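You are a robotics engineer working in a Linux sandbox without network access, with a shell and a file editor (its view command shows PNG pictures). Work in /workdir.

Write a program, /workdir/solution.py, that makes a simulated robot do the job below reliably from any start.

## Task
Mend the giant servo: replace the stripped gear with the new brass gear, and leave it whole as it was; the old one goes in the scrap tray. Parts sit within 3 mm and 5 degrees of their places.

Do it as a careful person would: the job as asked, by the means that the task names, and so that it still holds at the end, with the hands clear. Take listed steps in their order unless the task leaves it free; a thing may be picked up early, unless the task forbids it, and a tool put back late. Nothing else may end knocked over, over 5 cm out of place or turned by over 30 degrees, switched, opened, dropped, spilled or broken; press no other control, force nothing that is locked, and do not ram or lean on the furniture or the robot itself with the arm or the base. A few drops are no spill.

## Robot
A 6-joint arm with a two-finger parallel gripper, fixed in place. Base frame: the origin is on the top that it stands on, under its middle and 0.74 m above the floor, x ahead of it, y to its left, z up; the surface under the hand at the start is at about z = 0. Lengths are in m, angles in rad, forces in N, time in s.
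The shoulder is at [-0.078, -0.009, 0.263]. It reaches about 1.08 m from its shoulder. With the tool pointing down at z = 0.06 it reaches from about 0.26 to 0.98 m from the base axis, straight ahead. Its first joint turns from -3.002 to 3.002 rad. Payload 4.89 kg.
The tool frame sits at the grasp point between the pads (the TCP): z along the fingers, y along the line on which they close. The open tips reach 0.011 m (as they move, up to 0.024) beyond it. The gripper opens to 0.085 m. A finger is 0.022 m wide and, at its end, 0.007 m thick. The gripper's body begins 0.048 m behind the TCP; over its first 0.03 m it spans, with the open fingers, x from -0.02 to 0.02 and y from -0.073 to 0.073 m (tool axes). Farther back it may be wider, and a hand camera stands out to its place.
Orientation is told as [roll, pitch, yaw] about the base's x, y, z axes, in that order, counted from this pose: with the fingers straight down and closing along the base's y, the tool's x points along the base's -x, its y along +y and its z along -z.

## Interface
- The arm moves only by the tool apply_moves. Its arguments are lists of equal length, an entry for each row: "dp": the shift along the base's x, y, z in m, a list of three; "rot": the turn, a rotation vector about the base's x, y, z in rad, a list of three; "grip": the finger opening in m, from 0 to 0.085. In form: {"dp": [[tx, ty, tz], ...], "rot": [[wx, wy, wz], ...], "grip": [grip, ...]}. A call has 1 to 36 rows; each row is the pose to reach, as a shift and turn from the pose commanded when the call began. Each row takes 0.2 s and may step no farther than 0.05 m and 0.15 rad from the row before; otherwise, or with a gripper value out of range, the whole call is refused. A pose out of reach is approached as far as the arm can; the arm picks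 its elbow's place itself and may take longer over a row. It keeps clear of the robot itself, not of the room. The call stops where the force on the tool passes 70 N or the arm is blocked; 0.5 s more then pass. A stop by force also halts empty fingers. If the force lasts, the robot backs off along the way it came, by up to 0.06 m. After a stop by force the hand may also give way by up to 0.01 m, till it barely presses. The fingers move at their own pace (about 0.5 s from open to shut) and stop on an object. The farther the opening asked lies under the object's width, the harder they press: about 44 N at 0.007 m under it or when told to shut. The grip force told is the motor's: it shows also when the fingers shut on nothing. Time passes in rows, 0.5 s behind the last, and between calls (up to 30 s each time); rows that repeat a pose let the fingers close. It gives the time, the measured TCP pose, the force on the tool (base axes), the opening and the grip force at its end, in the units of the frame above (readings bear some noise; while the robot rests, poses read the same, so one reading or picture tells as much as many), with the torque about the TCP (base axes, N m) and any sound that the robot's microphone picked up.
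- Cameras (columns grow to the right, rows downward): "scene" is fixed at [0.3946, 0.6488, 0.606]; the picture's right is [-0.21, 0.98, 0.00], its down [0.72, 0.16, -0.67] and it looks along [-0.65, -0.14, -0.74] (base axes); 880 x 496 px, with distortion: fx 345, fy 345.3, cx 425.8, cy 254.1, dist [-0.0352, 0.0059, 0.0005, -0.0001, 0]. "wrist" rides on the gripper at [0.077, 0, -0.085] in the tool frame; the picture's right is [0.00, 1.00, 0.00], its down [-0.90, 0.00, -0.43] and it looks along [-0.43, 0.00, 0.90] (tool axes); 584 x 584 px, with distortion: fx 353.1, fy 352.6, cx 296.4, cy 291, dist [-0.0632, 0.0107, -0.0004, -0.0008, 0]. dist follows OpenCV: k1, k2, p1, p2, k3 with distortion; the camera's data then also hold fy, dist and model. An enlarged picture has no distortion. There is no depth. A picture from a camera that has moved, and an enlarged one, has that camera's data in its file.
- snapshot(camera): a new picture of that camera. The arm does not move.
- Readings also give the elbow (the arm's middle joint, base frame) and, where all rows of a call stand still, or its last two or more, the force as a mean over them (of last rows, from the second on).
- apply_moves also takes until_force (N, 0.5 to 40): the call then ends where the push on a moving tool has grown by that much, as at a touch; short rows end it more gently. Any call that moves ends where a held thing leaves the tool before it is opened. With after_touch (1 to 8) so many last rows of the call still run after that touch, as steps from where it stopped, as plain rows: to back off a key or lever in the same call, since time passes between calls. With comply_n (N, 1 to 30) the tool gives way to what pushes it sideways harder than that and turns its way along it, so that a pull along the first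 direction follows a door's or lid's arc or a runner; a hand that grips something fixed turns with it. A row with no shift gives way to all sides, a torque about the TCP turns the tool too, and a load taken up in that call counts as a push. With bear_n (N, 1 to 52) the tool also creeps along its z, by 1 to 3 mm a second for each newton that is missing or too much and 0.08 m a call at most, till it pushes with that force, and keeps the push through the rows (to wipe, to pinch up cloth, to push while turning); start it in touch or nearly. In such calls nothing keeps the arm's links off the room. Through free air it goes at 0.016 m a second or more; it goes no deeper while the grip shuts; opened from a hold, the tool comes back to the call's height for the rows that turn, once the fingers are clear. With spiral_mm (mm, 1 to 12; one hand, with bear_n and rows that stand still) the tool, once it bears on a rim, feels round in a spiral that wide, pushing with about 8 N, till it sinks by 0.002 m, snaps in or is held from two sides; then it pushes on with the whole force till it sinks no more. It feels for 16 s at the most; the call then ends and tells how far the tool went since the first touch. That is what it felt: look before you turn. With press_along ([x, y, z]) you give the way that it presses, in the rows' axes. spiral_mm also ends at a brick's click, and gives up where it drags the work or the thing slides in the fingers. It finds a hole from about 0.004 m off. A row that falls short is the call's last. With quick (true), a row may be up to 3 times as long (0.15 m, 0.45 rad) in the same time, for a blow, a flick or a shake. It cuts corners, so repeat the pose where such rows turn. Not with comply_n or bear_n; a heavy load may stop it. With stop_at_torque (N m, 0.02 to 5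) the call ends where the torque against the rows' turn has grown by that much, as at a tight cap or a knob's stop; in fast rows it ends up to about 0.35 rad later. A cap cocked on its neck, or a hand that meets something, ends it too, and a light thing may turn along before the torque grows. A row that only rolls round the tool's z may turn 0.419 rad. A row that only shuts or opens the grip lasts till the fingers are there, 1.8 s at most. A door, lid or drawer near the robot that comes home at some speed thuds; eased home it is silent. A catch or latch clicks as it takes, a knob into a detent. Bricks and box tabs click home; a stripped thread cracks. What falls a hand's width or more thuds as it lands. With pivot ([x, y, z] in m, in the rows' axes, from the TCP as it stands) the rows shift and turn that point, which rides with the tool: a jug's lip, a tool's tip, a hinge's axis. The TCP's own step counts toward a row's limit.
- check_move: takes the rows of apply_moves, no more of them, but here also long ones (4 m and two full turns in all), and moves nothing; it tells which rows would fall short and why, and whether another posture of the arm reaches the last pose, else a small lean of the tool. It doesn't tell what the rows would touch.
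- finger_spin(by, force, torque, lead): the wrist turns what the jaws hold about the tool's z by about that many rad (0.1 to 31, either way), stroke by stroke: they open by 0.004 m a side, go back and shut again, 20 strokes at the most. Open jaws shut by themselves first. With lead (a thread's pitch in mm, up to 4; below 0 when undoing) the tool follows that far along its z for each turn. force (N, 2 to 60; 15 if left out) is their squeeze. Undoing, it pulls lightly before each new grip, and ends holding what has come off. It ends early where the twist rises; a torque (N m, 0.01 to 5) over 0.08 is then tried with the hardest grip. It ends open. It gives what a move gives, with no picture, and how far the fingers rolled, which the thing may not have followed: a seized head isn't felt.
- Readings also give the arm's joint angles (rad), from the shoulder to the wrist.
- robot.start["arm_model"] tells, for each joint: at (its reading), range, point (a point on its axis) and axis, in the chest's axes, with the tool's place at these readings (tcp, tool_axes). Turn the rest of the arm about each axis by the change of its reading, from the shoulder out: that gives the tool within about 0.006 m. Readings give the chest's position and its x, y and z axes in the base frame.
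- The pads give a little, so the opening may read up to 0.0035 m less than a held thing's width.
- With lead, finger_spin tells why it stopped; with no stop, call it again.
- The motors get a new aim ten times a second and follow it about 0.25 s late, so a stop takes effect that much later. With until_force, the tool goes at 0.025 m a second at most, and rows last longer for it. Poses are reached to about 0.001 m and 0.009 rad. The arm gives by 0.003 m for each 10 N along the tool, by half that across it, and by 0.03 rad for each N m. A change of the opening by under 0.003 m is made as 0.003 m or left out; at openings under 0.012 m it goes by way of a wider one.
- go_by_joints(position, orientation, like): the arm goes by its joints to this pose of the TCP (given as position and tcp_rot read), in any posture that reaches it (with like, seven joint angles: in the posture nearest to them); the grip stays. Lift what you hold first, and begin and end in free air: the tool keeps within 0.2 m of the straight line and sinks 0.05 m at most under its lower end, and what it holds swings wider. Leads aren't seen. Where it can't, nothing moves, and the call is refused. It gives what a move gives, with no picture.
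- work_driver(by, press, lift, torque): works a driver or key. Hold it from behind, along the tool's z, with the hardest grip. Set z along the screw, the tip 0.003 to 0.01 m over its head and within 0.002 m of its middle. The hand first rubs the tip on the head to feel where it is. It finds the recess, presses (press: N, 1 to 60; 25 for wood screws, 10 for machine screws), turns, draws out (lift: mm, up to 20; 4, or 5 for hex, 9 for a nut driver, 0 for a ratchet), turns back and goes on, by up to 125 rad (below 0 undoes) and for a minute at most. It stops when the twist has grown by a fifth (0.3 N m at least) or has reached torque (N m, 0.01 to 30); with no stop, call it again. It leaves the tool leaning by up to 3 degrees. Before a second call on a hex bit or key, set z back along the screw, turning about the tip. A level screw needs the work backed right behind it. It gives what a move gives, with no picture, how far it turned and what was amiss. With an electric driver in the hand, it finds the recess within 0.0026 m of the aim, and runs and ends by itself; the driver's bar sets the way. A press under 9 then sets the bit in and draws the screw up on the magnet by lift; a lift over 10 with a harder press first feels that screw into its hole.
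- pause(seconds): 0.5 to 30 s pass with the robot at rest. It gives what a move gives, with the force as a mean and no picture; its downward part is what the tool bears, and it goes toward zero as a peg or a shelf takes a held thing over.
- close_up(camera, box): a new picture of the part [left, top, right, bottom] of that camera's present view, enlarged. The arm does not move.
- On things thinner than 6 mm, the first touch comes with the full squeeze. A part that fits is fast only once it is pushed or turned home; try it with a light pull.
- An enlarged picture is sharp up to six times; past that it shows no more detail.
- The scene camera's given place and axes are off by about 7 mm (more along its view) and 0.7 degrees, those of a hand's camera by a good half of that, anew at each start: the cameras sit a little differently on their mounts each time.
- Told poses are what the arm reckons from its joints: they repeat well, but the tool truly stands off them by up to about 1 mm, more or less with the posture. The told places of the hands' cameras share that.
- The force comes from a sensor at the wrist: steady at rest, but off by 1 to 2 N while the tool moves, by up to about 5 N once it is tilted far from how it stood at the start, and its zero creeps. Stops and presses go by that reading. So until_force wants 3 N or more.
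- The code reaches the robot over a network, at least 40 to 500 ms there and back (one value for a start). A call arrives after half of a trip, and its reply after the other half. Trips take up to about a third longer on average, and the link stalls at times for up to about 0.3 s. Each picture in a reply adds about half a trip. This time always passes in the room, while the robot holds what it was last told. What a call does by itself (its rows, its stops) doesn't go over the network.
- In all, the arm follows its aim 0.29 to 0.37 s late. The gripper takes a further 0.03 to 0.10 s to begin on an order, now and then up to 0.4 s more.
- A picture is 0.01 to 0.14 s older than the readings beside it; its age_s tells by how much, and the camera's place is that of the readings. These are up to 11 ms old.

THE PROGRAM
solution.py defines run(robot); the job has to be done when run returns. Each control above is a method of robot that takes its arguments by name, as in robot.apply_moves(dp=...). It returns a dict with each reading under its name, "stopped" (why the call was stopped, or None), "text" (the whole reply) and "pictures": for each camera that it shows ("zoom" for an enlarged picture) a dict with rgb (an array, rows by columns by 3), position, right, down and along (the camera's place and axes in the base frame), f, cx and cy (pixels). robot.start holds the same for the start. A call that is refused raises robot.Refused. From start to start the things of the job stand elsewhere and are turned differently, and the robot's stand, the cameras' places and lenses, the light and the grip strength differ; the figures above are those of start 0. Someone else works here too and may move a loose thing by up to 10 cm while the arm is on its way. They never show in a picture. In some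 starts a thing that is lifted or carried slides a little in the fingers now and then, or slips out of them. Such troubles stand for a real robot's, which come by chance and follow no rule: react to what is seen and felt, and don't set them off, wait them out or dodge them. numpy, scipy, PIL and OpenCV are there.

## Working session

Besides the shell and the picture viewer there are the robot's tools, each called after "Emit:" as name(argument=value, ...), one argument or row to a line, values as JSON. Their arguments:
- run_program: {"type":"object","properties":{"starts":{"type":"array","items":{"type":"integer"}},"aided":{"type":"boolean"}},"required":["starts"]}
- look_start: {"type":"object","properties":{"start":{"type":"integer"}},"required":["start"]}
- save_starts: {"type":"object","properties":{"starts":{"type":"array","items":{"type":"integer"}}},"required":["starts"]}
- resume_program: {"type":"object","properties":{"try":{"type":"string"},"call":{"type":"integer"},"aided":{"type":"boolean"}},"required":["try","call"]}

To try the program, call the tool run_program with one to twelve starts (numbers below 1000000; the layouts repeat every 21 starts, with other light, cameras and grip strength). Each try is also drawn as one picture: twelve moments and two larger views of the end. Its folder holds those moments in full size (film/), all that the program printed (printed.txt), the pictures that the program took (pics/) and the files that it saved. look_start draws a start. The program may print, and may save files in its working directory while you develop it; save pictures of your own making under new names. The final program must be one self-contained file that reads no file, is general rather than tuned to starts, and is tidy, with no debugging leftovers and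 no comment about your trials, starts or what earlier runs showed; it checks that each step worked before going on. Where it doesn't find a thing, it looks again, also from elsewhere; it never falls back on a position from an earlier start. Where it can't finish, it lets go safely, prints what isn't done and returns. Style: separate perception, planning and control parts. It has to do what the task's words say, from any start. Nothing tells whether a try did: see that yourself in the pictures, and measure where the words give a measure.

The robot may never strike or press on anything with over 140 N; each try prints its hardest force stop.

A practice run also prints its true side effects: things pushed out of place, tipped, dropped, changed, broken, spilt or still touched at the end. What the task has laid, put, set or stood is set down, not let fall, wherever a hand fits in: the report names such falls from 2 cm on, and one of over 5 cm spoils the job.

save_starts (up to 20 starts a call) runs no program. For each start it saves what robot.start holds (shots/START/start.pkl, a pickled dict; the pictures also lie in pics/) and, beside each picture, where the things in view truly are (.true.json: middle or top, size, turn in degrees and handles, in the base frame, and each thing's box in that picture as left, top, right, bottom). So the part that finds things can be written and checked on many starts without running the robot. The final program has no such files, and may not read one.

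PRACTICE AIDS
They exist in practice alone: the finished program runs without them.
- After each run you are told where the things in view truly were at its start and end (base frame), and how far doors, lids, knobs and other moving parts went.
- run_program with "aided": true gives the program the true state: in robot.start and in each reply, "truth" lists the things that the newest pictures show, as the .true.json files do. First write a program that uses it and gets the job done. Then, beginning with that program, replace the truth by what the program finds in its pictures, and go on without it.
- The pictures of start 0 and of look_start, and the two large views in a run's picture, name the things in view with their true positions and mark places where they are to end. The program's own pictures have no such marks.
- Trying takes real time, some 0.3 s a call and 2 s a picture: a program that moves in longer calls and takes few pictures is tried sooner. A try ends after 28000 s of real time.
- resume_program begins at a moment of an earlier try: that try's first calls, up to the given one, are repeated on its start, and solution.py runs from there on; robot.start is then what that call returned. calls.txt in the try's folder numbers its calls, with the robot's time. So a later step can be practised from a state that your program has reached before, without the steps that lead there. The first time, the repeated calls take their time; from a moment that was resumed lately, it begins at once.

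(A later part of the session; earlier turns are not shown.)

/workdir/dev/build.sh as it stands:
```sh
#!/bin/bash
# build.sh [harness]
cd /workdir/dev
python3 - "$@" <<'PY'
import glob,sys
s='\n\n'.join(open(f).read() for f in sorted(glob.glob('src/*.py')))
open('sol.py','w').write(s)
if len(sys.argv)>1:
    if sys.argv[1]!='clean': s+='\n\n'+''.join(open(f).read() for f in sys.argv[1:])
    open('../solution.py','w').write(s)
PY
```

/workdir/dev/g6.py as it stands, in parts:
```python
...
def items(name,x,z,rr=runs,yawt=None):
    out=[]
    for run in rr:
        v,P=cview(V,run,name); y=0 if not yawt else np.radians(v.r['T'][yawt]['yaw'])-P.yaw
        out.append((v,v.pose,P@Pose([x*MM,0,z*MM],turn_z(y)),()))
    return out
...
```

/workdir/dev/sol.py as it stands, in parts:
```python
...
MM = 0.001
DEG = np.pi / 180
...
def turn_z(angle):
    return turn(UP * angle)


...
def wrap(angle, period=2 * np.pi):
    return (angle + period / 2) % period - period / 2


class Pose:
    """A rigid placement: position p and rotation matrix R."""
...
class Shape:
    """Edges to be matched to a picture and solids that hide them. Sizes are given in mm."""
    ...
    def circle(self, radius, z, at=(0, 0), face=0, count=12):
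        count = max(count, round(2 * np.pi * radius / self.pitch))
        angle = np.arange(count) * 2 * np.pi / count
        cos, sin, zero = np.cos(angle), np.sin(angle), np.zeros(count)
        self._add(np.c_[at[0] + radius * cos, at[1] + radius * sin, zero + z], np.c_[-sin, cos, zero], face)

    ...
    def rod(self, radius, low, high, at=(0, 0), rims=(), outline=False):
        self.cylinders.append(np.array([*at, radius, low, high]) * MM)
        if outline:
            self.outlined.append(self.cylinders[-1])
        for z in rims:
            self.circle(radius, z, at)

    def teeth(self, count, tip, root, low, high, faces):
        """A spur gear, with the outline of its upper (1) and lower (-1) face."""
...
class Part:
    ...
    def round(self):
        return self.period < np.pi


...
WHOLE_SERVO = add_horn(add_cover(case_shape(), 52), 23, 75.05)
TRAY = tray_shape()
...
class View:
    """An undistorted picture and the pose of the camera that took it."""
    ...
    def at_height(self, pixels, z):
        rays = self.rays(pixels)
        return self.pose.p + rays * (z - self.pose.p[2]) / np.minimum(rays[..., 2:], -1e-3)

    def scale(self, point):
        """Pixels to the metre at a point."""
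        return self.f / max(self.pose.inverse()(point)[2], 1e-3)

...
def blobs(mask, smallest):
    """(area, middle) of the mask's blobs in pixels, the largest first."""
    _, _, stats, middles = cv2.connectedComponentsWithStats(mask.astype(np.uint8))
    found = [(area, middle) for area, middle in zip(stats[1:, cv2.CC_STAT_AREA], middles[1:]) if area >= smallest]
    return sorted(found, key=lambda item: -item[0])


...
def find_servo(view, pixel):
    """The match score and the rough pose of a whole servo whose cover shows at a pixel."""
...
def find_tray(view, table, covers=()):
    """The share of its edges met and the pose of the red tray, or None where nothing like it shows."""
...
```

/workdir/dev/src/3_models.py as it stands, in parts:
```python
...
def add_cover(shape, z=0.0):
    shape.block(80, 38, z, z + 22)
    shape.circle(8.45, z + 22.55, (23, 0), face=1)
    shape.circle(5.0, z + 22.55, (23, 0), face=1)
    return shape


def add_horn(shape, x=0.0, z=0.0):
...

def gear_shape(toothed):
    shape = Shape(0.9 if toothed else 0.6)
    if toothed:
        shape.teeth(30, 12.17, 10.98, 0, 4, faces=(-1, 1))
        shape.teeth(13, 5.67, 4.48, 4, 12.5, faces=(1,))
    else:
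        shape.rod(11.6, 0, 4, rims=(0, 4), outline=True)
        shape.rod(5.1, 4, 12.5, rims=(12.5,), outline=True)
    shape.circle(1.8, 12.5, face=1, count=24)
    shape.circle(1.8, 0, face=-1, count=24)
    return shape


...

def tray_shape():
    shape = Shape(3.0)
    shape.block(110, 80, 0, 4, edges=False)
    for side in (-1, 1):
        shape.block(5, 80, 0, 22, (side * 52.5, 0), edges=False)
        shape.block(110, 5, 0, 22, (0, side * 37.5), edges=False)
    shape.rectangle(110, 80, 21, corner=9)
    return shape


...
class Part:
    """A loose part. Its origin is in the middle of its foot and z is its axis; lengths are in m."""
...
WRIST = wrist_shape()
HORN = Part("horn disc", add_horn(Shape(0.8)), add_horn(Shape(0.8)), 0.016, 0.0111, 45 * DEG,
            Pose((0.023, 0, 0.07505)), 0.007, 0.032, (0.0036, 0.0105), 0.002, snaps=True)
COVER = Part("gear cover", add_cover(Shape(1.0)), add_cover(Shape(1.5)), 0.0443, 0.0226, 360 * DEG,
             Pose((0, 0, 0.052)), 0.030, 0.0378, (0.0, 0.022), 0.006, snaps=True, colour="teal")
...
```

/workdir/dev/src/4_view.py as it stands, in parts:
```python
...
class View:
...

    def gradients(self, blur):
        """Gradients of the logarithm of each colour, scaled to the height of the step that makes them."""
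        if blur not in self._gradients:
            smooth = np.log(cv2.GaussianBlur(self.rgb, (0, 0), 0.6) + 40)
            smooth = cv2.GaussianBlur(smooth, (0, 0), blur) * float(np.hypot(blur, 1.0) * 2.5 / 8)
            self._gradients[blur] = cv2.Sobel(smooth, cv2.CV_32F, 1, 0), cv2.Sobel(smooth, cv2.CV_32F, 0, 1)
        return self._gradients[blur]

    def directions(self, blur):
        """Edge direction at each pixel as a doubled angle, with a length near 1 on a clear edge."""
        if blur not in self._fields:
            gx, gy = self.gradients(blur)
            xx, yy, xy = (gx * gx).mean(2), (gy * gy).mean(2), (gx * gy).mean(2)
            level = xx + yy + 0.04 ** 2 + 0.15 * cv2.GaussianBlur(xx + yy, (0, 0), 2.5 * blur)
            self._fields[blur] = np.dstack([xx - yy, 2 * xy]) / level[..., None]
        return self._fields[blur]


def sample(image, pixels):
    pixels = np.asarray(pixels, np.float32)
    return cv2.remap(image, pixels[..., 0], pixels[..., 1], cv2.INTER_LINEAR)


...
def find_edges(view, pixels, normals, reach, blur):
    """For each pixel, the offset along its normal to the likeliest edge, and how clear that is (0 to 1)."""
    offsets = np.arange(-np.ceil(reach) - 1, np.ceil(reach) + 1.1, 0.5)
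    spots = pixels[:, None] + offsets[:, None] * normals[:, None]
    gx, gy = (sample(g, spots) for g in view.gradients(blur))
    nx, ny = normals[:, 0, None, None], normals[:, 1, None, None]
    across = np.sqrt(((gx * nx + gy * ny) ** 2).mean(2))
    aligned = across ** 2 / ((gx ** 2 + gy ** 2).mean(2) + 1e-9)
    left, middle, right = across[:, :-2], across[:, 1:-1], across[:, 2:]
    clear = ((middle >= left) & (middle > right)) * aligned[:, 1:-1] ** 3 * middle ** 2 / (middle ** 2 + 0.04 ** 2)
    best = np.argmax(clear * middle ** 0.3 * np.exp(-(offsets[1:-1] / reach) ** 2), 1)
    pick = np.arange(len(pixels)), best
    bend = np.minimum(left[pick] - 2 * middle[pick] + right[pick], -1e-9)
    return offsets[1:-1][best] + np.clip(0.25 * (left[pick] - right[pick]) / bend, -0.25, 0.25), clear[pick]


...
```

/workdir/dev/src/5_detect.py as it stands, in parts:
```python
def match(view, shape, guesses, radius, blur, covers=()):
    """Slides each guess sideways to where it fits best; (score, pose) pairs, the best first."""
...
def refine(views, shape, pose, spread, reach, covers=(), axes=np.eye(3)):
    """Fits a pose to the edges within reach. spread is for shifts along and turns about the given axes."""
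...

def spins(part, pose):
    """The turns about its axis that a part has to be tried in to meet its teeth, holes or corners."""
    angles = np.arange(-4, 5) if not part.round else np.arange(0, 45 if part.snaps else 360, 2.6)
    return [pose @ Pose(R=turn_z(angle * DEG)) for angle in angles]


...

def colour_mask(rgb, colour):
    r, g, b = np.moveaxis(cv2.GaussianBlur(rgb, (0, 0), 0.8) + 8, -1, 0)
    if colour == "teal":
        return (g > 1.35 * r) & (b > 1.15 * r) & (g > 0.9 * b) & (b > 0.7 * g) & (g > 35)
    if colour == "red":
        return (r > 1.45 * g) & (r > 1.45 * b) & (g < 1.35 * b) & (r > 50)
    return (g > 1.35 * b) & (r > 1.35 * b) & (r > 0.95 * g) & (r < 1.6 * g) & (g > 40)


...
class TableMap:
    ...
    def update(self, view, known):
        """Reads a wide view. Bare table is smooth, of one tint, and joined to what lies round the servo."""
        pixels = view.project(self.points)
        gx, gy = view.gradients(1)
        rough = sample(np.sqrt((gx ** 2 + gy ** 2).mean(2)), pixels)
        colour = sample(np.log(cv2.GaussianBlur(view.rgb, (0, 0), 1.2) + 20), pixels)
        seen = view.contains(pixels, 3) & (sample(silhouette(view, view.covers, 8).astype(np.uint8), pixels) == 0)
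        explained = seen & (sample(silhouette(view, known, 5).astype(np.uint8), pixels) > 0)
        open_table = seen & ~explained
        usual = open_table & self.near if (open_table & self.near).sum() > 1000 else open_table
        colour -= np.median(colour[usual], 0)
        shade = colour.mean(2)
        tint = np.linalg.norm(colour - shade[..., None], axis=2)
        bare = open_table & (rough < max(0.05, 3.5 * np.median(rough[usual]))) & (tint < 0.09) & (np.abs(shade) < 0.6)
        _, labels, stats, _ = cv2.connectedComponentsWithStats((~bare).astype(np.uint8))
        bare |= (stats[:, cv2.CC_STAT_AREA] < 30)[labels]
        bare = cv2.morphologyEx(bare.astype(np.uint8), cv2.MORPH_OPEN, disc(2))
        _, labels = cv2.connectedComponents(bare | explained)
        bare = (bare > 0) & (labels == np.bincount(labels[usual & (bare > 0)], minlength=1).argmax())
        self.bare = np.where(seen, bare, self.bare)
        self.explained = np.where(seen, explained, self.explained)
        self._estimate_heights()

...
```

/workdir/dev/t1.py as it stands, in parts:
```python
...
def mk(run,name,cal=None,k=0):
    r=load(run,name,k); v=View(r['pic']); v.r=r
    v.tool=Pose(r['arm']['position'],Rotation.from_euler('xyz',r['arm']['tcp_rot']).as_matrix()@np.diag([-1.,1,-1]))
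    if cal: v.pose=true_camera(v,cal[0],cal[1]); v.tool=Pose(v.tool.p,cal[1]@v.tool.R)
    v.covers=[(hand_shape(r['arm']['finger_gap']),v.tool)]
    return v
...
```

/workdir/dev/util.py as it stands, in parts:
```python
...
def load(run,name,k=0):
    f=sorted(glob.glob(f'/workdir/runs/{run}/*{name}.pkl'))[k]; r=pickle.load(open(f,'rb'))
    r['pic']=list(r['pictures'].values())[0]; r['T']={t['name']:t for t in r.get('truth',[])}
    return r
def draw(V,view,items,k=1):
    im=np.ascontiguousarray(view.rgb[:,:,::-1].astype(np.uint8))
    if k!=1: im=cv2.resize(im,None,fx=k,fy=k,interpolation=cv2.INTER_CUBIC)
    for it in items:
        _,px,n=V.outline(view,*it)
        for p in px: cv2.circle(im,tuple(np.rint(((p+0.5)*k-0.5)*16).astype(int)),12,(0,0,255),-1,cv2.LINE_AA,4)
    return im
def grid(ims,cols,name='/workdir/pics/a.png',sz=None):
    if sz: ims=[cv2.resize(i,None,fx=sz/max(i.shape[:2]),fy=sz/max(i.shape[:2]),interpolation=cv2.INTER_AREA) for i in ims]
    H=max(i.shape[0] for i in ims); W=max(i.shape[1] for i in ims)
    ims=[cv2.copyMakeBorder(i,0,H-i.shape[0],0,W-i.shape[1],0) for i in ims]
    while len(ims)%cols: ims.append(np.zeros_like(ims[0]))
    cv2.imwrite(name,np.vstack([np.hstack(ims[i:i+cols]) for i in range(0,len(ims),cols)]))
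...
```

View /workdir/pics/a.png

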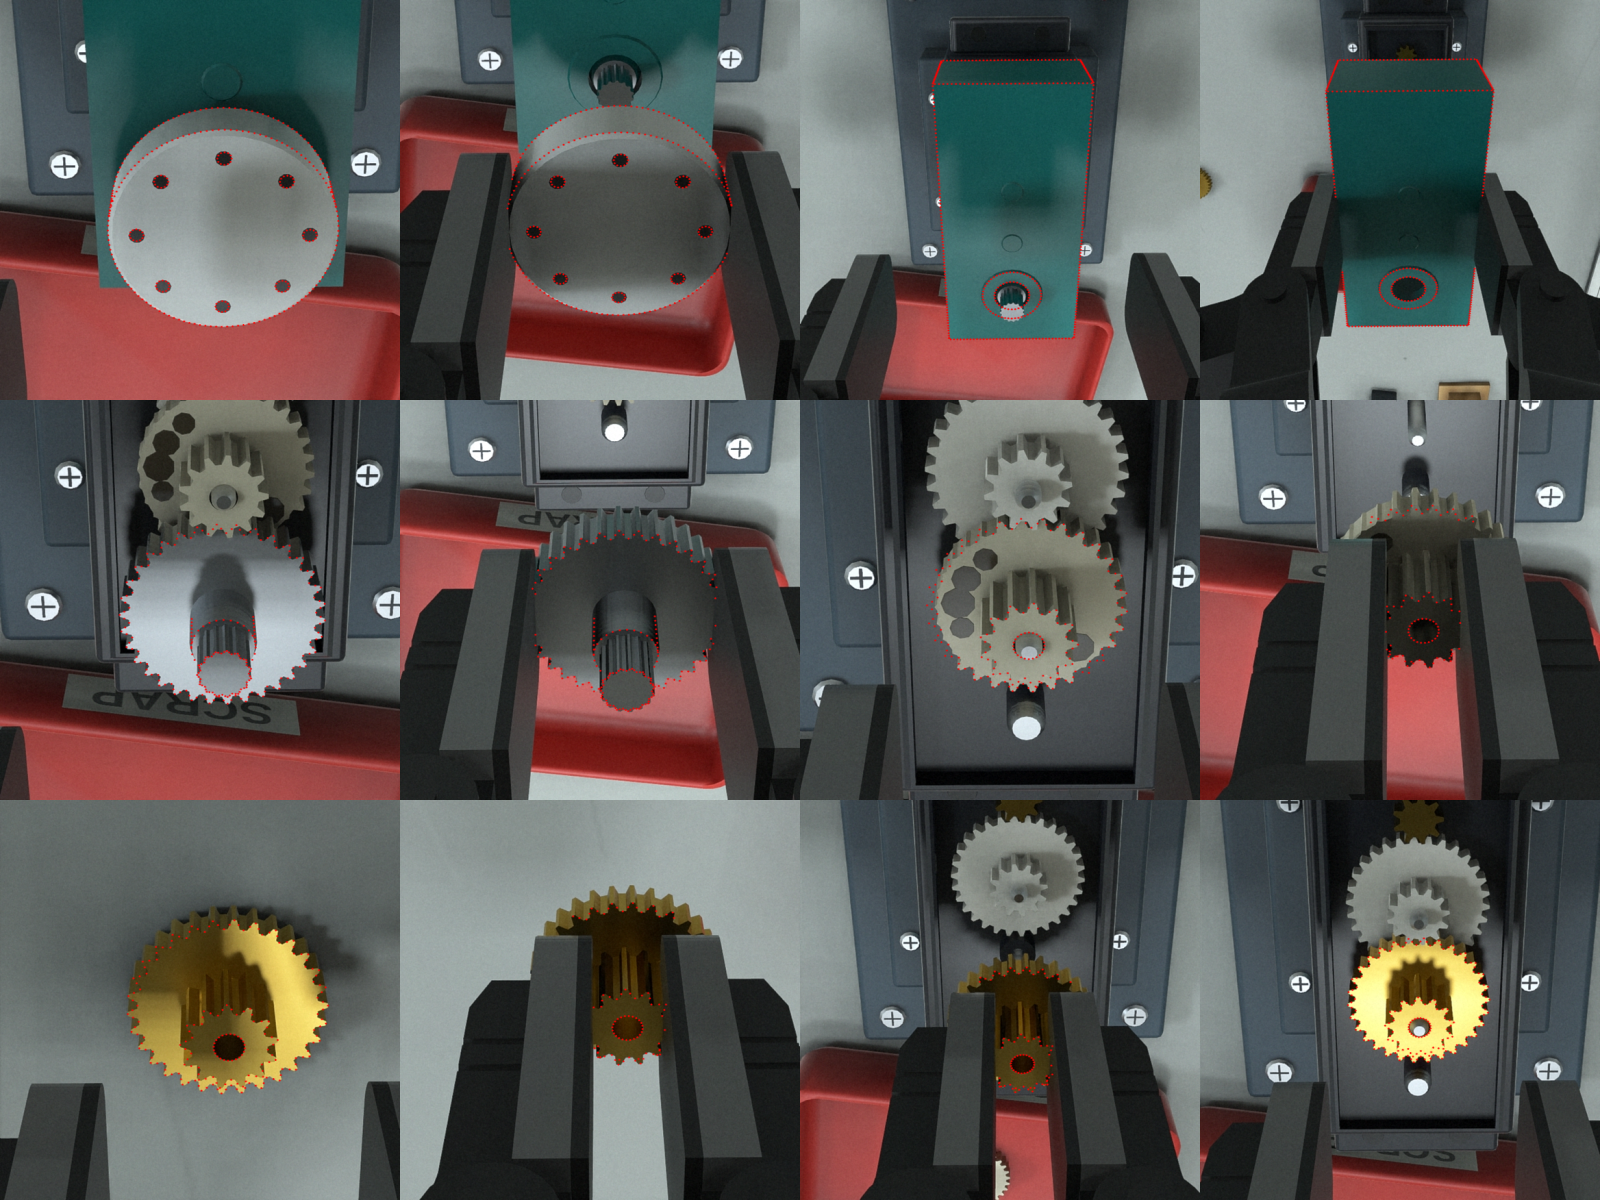

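View /workdir/pics/b.png

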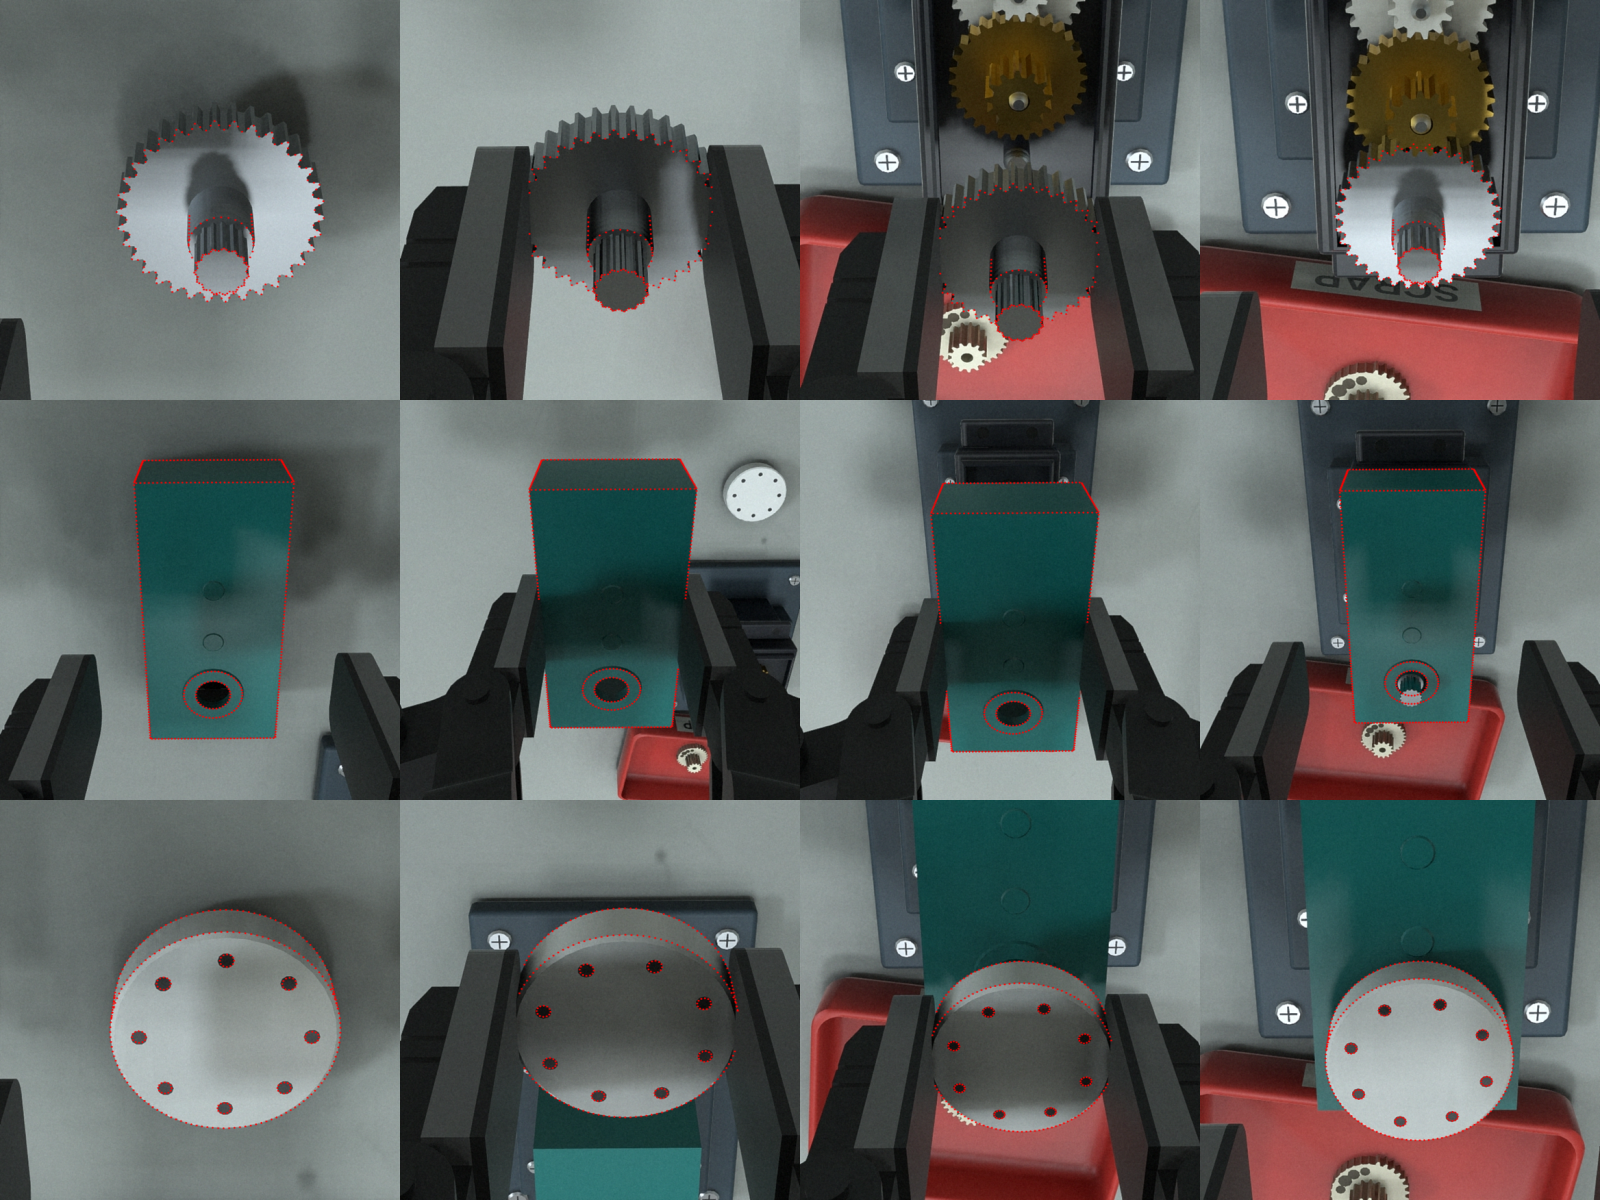

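```bash
cd /workdir/dev; python3 - <<'E'
import re
s=open('src/4_view.py').read()
old=s[s.index('    def gradients(self, blur):'):s.index('def sample(')]
new='''    def gradients(self, blur):
        """Each colour's gradients, scaled to the height of the step that makes them, and its local level."""
        if blur not in self._gradients:
            smooth = cv2.GaussianBlur(self.rgb, (0, 0), float(np.hypot(blur, 0.6)))
            gain = float(np.hypot(blur, 1.0) * 2.5 / 8)
            self._gradients[blur] = (cv2.Sobel(smooth, cv2.CV_32F, 1, 0) * gain,
                                     cv2.Sobel(smooth, cv2.CV_32F, 0, 1) * gain, smooth + 40)
        return self._gradients[blur]

    def directions(self, blur):
        """Edge direction at each pixel as a doubled angle, with a length near 1 on a clear edge."""
        if blur not in self._fields:
            gx, gy, level = self.gradients(blur)
            gx, gy = gx / level, gy / level
            xx, yy, xy = (gx * gx).mean(2), (gy * gy).mean(2), (gx * gy).mean(2)
            norm = xx + yy + 0.04 ** 2 + 0.15 * cv2.GaussianBlur(xx + yy, (0, 0), 2.5 * blur)
            self._fields[blur] = np.dstack([xx - yy, 2 * xy]) / norm[..., None]
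        return self._fields[blur]


'''
s=s.replace(old,new)
s=s.replace('''    gx, gy = (sample(g, spots) for g in view.gradients(blur))
''','''    gx, gy, level = (sample(image, spots) for image in view.gradients(blur))
    gx, gy = gx / level.mean(1, keepdims=True), gy / level.mean(1, keepdims=True)
''')
open('src/4_view.py','w').write(s)
s=open('src/5_detect.py').read()
s=s.replace('''        gx, gy = view.gradients(1)
        rough = sample(np.sqrt((gx ** 2 + gy ** 2).mean(2)), pixels)''','''        gx, gy, level = view.gradients(1)
        rough = sample(np.sqrt(((gx ** 2 + gy ** 2) / level ** 2).mean(2)), pixels)''')
old=s[s.index('def spins('):s.index('def colour_mask(')]
new='''def spun(pose, span, step):
    """The pose turned about its axis in steps over a span."""
    count = int(np.ceil(span / step))
    return [pose @ Pose(R=turn_z(angle)) for angle in (np.arange(count) - count // 2) * span / count]


def find_part(view, part, guesses, radius, spread, covers=(), axes=np.eye(3)):
    """The share of its edges met and the pose of a part that lies within a radius of one of the guesses."""
    blur = 0.012 * part.radius
    guesses = [turned for pose in guesses for turned in spun(pose, part.period, 3 * DEG)]
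    results = []
    for _, pose in match(view, part.plain, guesses, radius, 2 * blur, covers)[:3]:
        if part.plain is not part.shape:
            pose = refine([view], part.plain, pose, spread, 1 * MM, covers, axes)[1]
            pose = match(view, part.shape, spun(pose, 2 * np.pi, part.period + 1e-9), 0.4 * MM, blur, covers)[0][1]
        results.append(refine([view], part.shape, pose, spread, 6 * blur, covers, axes))
    return max(results, key=lambda item: item[0])


'''
s=s.replace(old,new)
open('src/5_detect.py','w').write(s)
s=open('src/3_models.py').read()
old=s[s.index('def gear_shape('):s.index('def tray_shape(')]
new='''def gear_shape(detailed):
    shape = Shape(0.9)
    shape.teeth(30, 12.17, 10.98, 0, 4, faces=(-1, 1))
    if detailed:
        shape.teeth(13, 5.67, 4.48, 4, 12.5, faces=(1,))
    else:
        shape.rod(5.1, 4, 12.5)
    shape.circle(1.8, 12.5, face=1, count=24)
    shape.circle(1.8, 0, face=-1, count=24)
    return shape


def output_shape(detailed):
    shape = Shape(0.9)
    shape.teeth(34, 13.66, 12.46, 10.4, 15.4, faces=(-1, 1))
    if detailed:
        shape.teeth(15, 3.33, 3.0, 23.2, 29.45, faces=(1,))
    else:
        shape.rod(3.2, 23.2, 29.45, rims=(29.45,), outline=True)
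    shape.rod(4.08, 15.4, 23.2, rims=(23.2,), outline=True)
    shape.rod(5.5, 0, 10.4, rims=(0,), outline=True)
    return shape


'''
s=s.replace(old,new)
s=s.replace('''HORN = Part("horn disc", add_horn(Shape(0.8)), add_horn(Shape(0.8)),''','''HORN = Part("horn disc", *[add_horn(Shape(0.8))] * 2,''')
s=s.replace('''add_cover(Shape(1.0)), add_cover(Shape(1.5)),''','''*[add_cover(Shape(1.0))] * 2,''')
open('src/3_models.py','w').write(s)
E
./build.sh; python3 t1.py | grep -v '^     \['; python3 t2.py 5 1 6 2 9 13 > /tmp/o.txt; python3 - <<'E'
import re,collections,numpy as np
D=collections.defaultdict(list)
for l in open('/tmp/o.txt'):
    m=re.match(r'\d+_(\w+)\s+met (\S+) \[(.*)\] yaw (\S+) tilt (\S+) (\S+) (\S+)s',l)
    if m: D[m[1]].append([float(m[2]),*map(float,m[3].split()),float(m[4]),float(m[5])-float(m[6]),float(m[7])])
np.set_printoptions(precision=2,suppress=True,linewidth=200)
for k,v in D.items():
    v=np.array(v); print(k.ljust(22),len(v),'minmet',v[:,0].min(),'mean',v[:,1:].mean(0),'sd',v[:,1:6].std(0))
E
grep -h "stopped" ../runs/00*/calls.txt | sort | uniq -c | sort -rn | head -5; grep -rh "was asked" ../runs/*/printed.txt | head -2
```

```text
008_start5 [0.87, 0.18, 0.27] [-5.037  1.813  8.365] 0.3 3.3
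    [-2.926 -2.57   7.49 ] [-1.252 -0.064  0.333] 0.78 0.7
    tray 0.8 [ -0.584   0.647 -10.672] -0.32871230269176976
008_start1 [0.82, 0.2, 0.82] [-0.522 -1.037 12.497] -0.1 3.4
    [-0.069  0.836  9.245] [ 1.494  0.314 -0.209] 0.8 0.7
    tray 0.9 [  2.711  -0.053 -11.209] -0.4496138863408419
008_start2 [0.82, 0.22] [ 0.021 -6.386  2.669] -0.3 2.3
    [ 0.074 -1.846 -4.184] [-0.431 -0.624  0.858] 0.84 0.7
    tray 0.97 [ -0.556  -0.354 -10.142] 0.08868905118731618
008_start6 [0.2, 0.82, 0.24] [ 1.519 -3.57  -6.259] 0.5 3.2
    [ 3.606  0.383 -6.443] [ 0.92  -0.113 -1.523] 0.82 0.7
    tray 0.96 [  3.77    6.185 -12.523] -0.12969905265316584
008_start9 [0.82, 0.34] [-2.538  1.208  8.971] 0.2 2.2
    [ 1.164 -3.742  7.506] [-0.07   1.529 -2.003] 0.82 0.8
    tray 0.97 [  0.099  10.534 -13.003] 0.5963694729249482
008_start13 [0.84, 0.51, 0.84] [ 0.468 -3.467 -6.427] -0.4 3.4
    [ 2.367  7.155 -7.131] [-0.643 -0.759  0.592] 0.79 0.7
    tray 0.99 [ -1.291   0.232 -10.408] -0.31084562459710696
pre_horn_disc          21 minmet 0.79 mean [-0.07 -0.3   0.38 -0.04  0.    0.12] sd [0.2  0.34 0.47 0.43 0.  ]
held_horn_disc         9 minmet 0.66 mean [ 0.16 -0.04 -0.14 -0.36  0.13  0.1 ] sd [0.26 0.5  0.32 0.6  0.32]
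pre_gear_cover         21 minmet 0.8 mean [-0.1   0.05  0.39 -0.04  0.    0.38] sd [0.14 0.16 0.34 0.07 0.  ]
held_gear_cover        9 minmet 0.78 mean [-0.07  0.01  0.04 -0.07  0.19  0.34] sd [0.3  0.26 0.31 0.08 0.1 ]
pre_output_gear        21 minmet 0.56 mean [ 0.48  0.29 -0.02  0.01  0.    0.5 ] sd [0.43 0.41 0.18 0.14 0.  ]
held_output_gear       9 minmet 0.52 mean [ 0.14  0.06 -0.21  0.02  0.21  0.58] sd [0.27 0.39 0.26 0.19 0.14]
pre_stripped_gear      6 minmet 0.66 mean [ 0.22  0.02  0.05 -0.05  0.    0.4 ] sd [0.11 0.17 0.14 0.11 0.  ]
held_stripped_gear     6 minmet 0.59 mean [ 0.43 -0.05 -0.43 -0.03  0.28  0.33] sd [0.27 0.37 0.28 0.15 0.27]
pre_new_brass_gear     16 minmet 0.0 mean [ 0.46  0.05 -0.09  0.88  0.    0.19] sd [2.77 2.85 0.19 1.02 0.  ]
held_new_brass_gear    3 minmet 0.76 mean [-0.13 -0.2  -0.63 -0.3   0.4   0.4 ] sd [0.42 0.54 0.31 0.29 0.37]
ins_new_brass_gear     3 minmet 0.75 mean [ 0.37  0.07 -0.77 -0.33  0.33  0.37] sd [0.25 0.17 0.29 0.5  0.33]
done_new_brass_gear    3 minmet 0.82 mean [0.17 0.13 0.4  0.07 0.   0.47] sd [0.12 0.17 0.16 0.31 0.  ]
ins_output_gear        3 minmet 0.59 mean [ 0.   -0.27 -0.23 -0.    0.13  0.67] sd [0.14 0.19 0.12 0.29 0.05]
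done_output_gear       3 minmet 0.72 mean [-0.03 -0.03 -0.1  -0.03  0.    0.63] sd [0.05 0.29 0.08 0.29 0.  ]
ins_gear_cover         3 minmet 0.79 mean [-0.57 -0.03  0.03 -0.1   0.17  0.33] sd [0.17 0.12 0.09 0.08 0.05]
done_gear_cover        3 minmet 0.78 mean [-0.2  -0.07  0.   -0.1   0.    0.4 ] sd [0.14 0.12 0.14 0.08 0.  ]
ins_horn_disc          3 minmet 0.75 mean [-0.03 -0.4   0.2  -0.2  -0.23  0.1 ] sd [0.21 0.45 0.36 0.49 0.25]
done_horn_disc         3 minmet 0.83 mean [ 0.07  0.1  -0.17  0.1   0.    0.13] sd [0.37 0.08 0.05 0.54 0.  ]
 t 26.0 p [0.3064, 0.3998, 0.0259] cmd [0.3064 0.3998 0.0259] rot [-0.002, 0.002, 1.569] F [-0.1, -0.1, 1.8] T [0.02, -0.02, 0.04] gap 0.032 43.7 stop stopped in row 7: the force on the tool changed by as much as was asked; the commanded pose now lies on the row's line, as far along as the tool got [] {}
stopped in row 7: the force on the tool changed by as much as was asked; the commanded pose now lies on the row's line, as far along as the tool got
```

```bash
cd /workdir/dev; python3 - <<'E'
from util import *
import json,collections
D=collections.defaultdict(list)
for n in range(20):
    T={}
    for f in glob.glob(f'../shots/{n}/pics/*.true.json'):
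        j=json.load(open(f)); j=j if isinstance(j,list) else j.get('things',j)
        for t in j:
            if 'centre' in t: T[t['name']]=t
    for k in ['scrap tray','new brass gear','gear cover','horn disc']:
        if k in T: D[(k,tuple(T[k]['size']))].append(n)
    s=pickle.load(open(f'../shots/{n}/start.pkl','rb'))
    print(n,s['position'],s['tcp_rot'],s['joint angles'],T['gear cover']['centre'],T['gear cover']['yaw'])
for k in D: print(k,D[k])
from t1 import *
CAL=pickle.load(open('cal2.pkl','rb')); ims=[]
for run in ['008_start6','008_start9']:
    cal=CAL[run]; v=mk(run,'01_over',cal); met,T=find_tray(v,cal[2].p[2],[(WHOLE_SERVO,cal[2])]); t=v.r['T']['scrap tray']; print(t,T.p)
    ims.append(draw(V,v,[(TRAY,T),(WHOLE_SERVO,cal[2])]))
print([ (Rotation.from_matrix(c[1]).as_rotvec()/DEG).round(2) for c in CAL.values()])
grid(ims,2)
E
```

```text
0 [-0.1078, 0.5013, 0.3748] [0.0, 0.005, -0.002] [1.635, 0.059, 0.0, 1.693, 1.752, 1.566, 1.637] [0.257, 0.52, 0.063] 90.0
1 [0.528, 0.3701, 0.287] [0.0, 0.002, 0.001] [0.442, 0.278, 0.0, 1.665, 1.943, 1.569, 0.442] [0.52, -0.057, 0.063] 0.0
2 [0.4787, -0.3672, 0.2375] [-0.002, 0.0, 0.002] [-0.962, 0.239, 0.0, 1.857, 2.098, 1.573, -0.963] [0.693, -0.57, 0.003] -90.0
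3 [0.1224, -0.4911, 0.2784] [0.0, 0.001, 0.0] [-1.717, 0.052, 0.0, 1.96, 2.012, 1.573, -1.717] [0.693, -0.57, 0.003] -90.0
4 [0.2123, -0.3932, 0.2197] [0.002, 0.002, 0.002] [-1.524, -0.047, 0.0, 2.231, 2.182, 1.573, -1.525] [0.693, -0.57, 0.003] -90.0
5 [0.6237, 0.0718, 0.3407] [0.0, 0.002, 0.0] [-0.112, 0.173, 0.0, 1.653, 1.824, 1.571, -0.11] [0.52, -0.157, 0.063] 0.0
6 [0.4582, -0.0577, 0.3115] [-0.002, 0.0, 0.002] [-0.482, -0.22, 0.0, 2.114, 1.894, 1.573, -0.483] [0.693, -0.57, 0.003] -90.0
7 [0.441, -0.3543, 0.2625] [0.0, 0.0, 0.0] [-1.009, 0.129, 0.0, 1.918, 2.047, 1.571, -1.009] [0.693, -0.57, 0.003] -90.0
8 [0.2891, -0.3718, 0.2386] [0.0, 0.0, 0.0] [-1.33, -0.04, 0.0, 2.168, 2.128, 1.571, -1.33] [0.593, -0.57, 0.003] -90.0
9 [0.4546, -0.332, 0.2659] [0.002, -0.001, 0.002] [-0.963, 0.113, 0.0, 1.927, 2.04, 1.569, -0.965] [0.693, -0.57, 0.003] -90.0
10 [0.3197, -0.4396, 0.3144] [-0.002, 0.0, 0.0] [-1.304, 0.054, 0.0, 1.859, 1.913, 1.571, -1.304] [0.693, -0.57, 0.003] -90.0
11 [0.3182, 0.4697, 0.2687] [0.0, 0.0, -0.002] [0.817, 0.157, 0.0, 1.868, 2.025, 1.571, 0.819] [0.257, 0.52, 0.063] 90.0
12 [0.5867, -0.1739, 0.2593] [-0.002, 0.002, 0.0] [-0.562, 0.211, 0.0, 1.829, 2.04, 1.573, -0.562] [0.693, -0.57, 0.003] -90.0
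13 [0.4546, 0.4062, 0.2989] [0.001, 0.0, -0.002] [0.562, 0.197, 0.0, 1.735, 1.932, 1.571, 0.562] [0.257, 0.52, 0.063] 90.0
14 [0.3244, -0.3767, 0.2559] [0.0, 0.0, 0.002] [-1.255, -0.007, 0.0, 2.084, 2.077, 1.571, -1.257] [0.543, -0.62, 0.003] -90.0
15 [-0.1378, 0.3625, 0.3089] [0.0, 0.002, 0.0] [1.738, -0.188, 0.0, 2.096, 1.908, 1.569, 1.738] [0.257, 0.52, 0.063] 90.0
16 [-0.0376, -0.5589, 0.2686] [0.0, 0.0, 0.0] [-1.981, 0.229, 0.0, 1.78, 2.009, 1.571, -1.981] [0.257, -0.479, 0.063] -45.0
17 [0.2227, 0.4741, 0.2286] [0.0, 0.0, 0.0] [0.969, 0.129, 0.0, 2.019, 2.149, 1.571, 0.969] [0.054, 0.752, 0.003] 45.0
18 [0.0599, -0.5919, 0.2968] [0.0, 0.0, -0.002] [-1.799, 0.258, 0.0, 1.665, 1.923, 1.571, -1.798] [0.398, -0.337, 0.063] -45.0
19 [0.0661, -0.5581, 0.2924] [0.0, 0.0, -0.002] [-1.803, 0.185, 0.0, 1.768, 1.953, 1.571, -1.801] [0.327, -0.408, 0.063] -45.0
('new brass gear', (0.023, 0.023, 0.012)) [0, 1, 2, 3, 4, 5, 6, 7, 8, 9, 10, 11, 12, 13, 14, 15, 16, 17, 18, 19]
('gear cover', (0.08, 0.038, 0.022)) [0, 1, 2, 3, 4, 5, 6, 7, 8, 9, 10, 11, 12, 13, 14, 15, 16, 17, 18, 19]
('horn disc', (0.032, 0.032, 0.011)) [0, 1, 2, 3, 4, 5, 6, 7, 8, 9, 10, 11, 12, 13, 14, 15, 16, 17, 18, 19]
('scrap tray', (0.11, 0.08, 0.022)) [5, 11, 13]
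{'name': 'scrap tray', 'centre': [0.572, -0.713, -0.049], 'size': [0.11, 0.08, 0.022], 'yaw': -75.0, 'tilt': 0, 'foot_top_z': [-0.06, -0.038]} [ 0.576 -0.707 -0.062]
{'name': 'scrap tray', 'centre': [0.762, -0.741, -0.049], 'size': [0.11, 0.08, 0.022], 'yaw': 3.0, 'tilt': 0, 'foot_top_z': [-0.06, -0.038]} [ 0.762 -0.73  -0.062]
[array([-0.02, -0.15,  0.  ]), array([ 0.03, -0.11,  0.  ]), array([ 0.01, -0.16,  0.  ]), array([-0.13, -0.14,  0.  ]), array([-0.09,  0.03,  0.  ]), array([0.13, 0.02, 0.  ])]
```

View /workdir/pics/a.png

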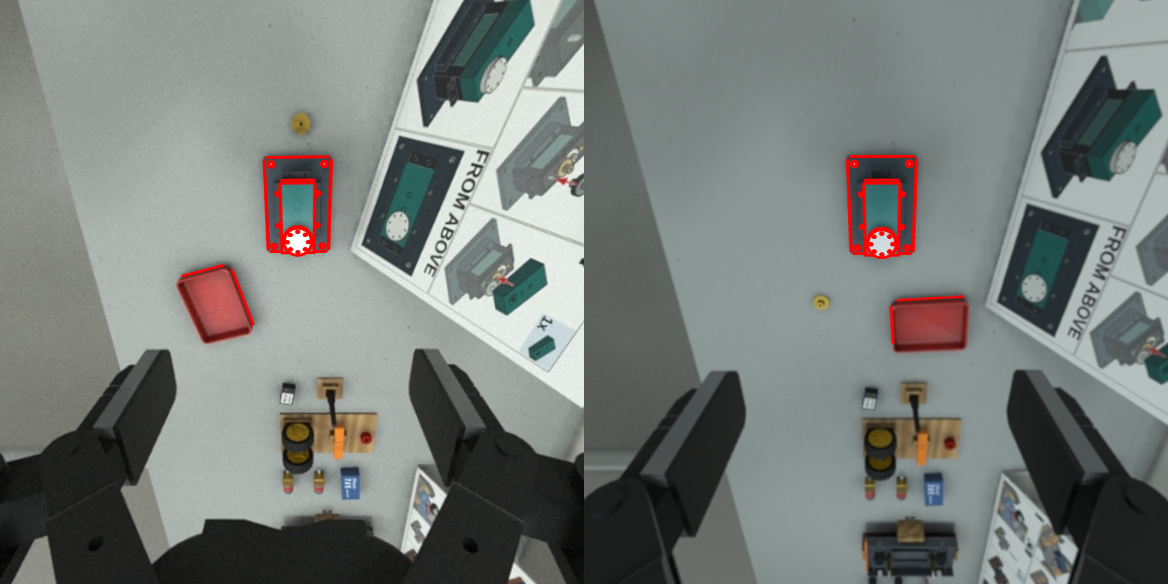

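```bash
cd /workdir/dev; sed -i 's/shape.rectangle(110, 80, 21, corner=9)/shape.rectangle(110, 80, 22, corner=9)/' src/3_models.py; ./build.sh; cat > t3.py <<'E'
from t1 import *
import json
CAL=pickle.load(open('cal2.pkl','rb')); ims=[]
for run in runs:
    cal=CAL[run]
    for n in ['01_over','overz','tray']:
        try: v=mk(run,n,cal)
        except IndexError: continue
        met,T=find_tray(v,cal[2].p[2],[(WHOLE_SERVO,cal[2])]); t=v.r['T'].get('scrap tray')
        if T is None or t is None: print(run,n,None); continue
        print(run,n,round(met,2),(T.p-t.get('centre',t.get('top')))[:2]*1e3,round(wrap(T.yaw/DEG-t['yaw'],180),1))
        if n=='tray': ims.append(draw(V,v,[(TRAY,T)]))
grid(ims,3,sz=450)
for n in range(20):
    s=pickle.load(open(f'../shots/{n}/start.pkl','rb'))
    T={t['name']:t for f in glob.glob(f'../shots/{n}/pics/*.true.json') for t in (lambda j: j if isinstance(j,list) else j['things'])(json.load(open(f)))}
    v=View(s['pictures']['scene']); t0=time.time(); res=[]
    for a,m in blobs(colour_mask(v.rgb,'teal'),15)[:14]:
        area=a/v.scale(v.at_height(m,0.04))**2
        if not 0.0005<area<0.01: continue
        met,P=find_servo(v,m); res.append((round(met,2),round(area*1e4),round(np.linalg.norm(P.p[:2]-T['gear cover']['centre'][:2])*1e3),round(wrap(P.yaw/DEG-T['gear cover']['yaw'],360))))
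    print(n,sorted(res,reverse=True)[:4],len(res),round(time.time()-t0,1))
E
python3 t3.py
```

```text
008_start5 01_over 0.65 [-3.603 -1.126] -0.6
008_start5 overz 0.8 [-3.055  0.315] -0.6
008_start5 tray 0.74 [-4.348  0.537] -0.4
008_start1 01_over 0.79 [-12.275  -2.01 ] 0.1
008_start1 overz 0.83 [ 0.725 -0.851] -0.4
008_start1 tray 0.62 [ 1.184 -0.107] -0.8
008_start2 01_over 0.92 [-0.842  0.979] -0.1
008_start2 overz 0.54 [1.136 0.028] 2.7
008_start2 tray 0.95 [-0.205 -0.04 ] 0.0
008_start6 01_over 0.5 [3.934 6.45 ] -0.1
008_start6 overz 0.48 [3.922 5.662] -0.2
008_start6 tray 0.85 [0.416 0.988] -0.1
008_start9 01_over 0.9 [-1.385  3.264] -0.1
008_start9 overz 0.93 [-0.17   2.152] -0.0
008_start9 tray 0.89 [12.86  -1.178] -89.9
008_start13 01_over 0.86 [-1.664 -0.913] -0.3
008_start13 overz 0.73 [-0.709 -0.786] -1.1
008_start13 tray 0.73 [-1.872 -2.55 ] -0.2
0 [(0.65, 36, 14, 1), (0.34, 34, 287, 11), (0.3, 22, 329, 32), (0.28, 34, 275, -8)] 6 4.9
1 [(0.52, 38, 36, 0), (0.43, 14, 4916, -5), (0.35, 19, 331, -16), (0.3, 26, 232, -37)] 6 4.6
2 [(0.56, 30, 5, -1), (0.36, 24, 254, -39), (0.33, 26, 248, 167), (0.31, 14, 506, -46)] 5 4.0
3 [(0.62, 32, 1, -1), (0.37, 25, 213, -17), (0.26, 12, 319, 15)] 3 2.9
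4 [(0.53, 25, 50, 0), (0.22, 5, 1297, 99)] 2 1.8
5 [(0.58, 45, 4, 1), (0.35, 16, 292, 1), (0.32, 30, 271, -17), (0.3, 29, 211, -26)] 5 4.6
6 [(0.51, 38, 12, 0), (0.34, 26, 249, -38), (0.32, 31, 119, -14), (0.3, 17, 373, -45)] 7 6.1
7 [(0.53, 29, 59, 1), (0.28, 14, 258, 46), (0.27, 7, 709, 49), (0.26, 16, 283, -137)] 6 4.9
8 [(0.53, 33, 14, -1), (0.36, 27, 320, -40), (0.3, 31, 335, -16), (0.3, 14, 595, -49)] 5 4.3
9 [(0.54, 19, 47, 0), (0.34, 7, 490, 40), (0.3, 6, 725, 42), (0.29, 13, 256, 119)] 5 4.1
10 [(0.53, 27, 42, 0), (0.24, 10, 317, 36), (0.22, 6, 1275, 102), (0.21, 25, 169, 176)] 4 3.5
11 [(0.65, 38, 12, 0), (0.42, 6, 245, 22)] 2 2.1
12 [(0.56, 29, 7, 0), (0.32, 13, 445, 176), (0.32, 12, 318, 8), (0.31, 25, 262, -1)] 5 4.3
13 [(0.63, 29, 8, 0), (0.3, 16, 244, 8), (0.29, 7, 1201, -178)] 3 2.7
14 [(0.49, 26, 62, 0), (0.32, 7, 730, 45), (0.31, 19, 196, -4), (0.29, 16, 291, 173)] 4 3.2
15 [(0.67, 29, 2, -1), (0.3, 11, 440, 164), (0.29, 23, 316, -22), (0.29, 19, 259, 173)] 5 4.6
16 [(0.61, 19, 14, 1), (0.5, 7, 17, -179), (0.32, 9, 1811, 83), (0.28, 29, 311, 174)] 9 8.1
17 [(0.59, 31, 14, 1), (0.29, 38, 1041, -62), (0.28, 11, 236, 3), (0.26, 16, 292, -178)] 4 3.6
18 [(0.68, 28, 3, -1), (0.31, 9, 523, -36), (0.29, 33, 260, -15), (0.26, 18, 378, -15)] 5 4.6
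19 [(0.58, 31, 8, 0), (0.3, 26, 267, 156), (0.29, 10, 334, -20), (0.27, 32, 250, -10)] 7 6.3
```

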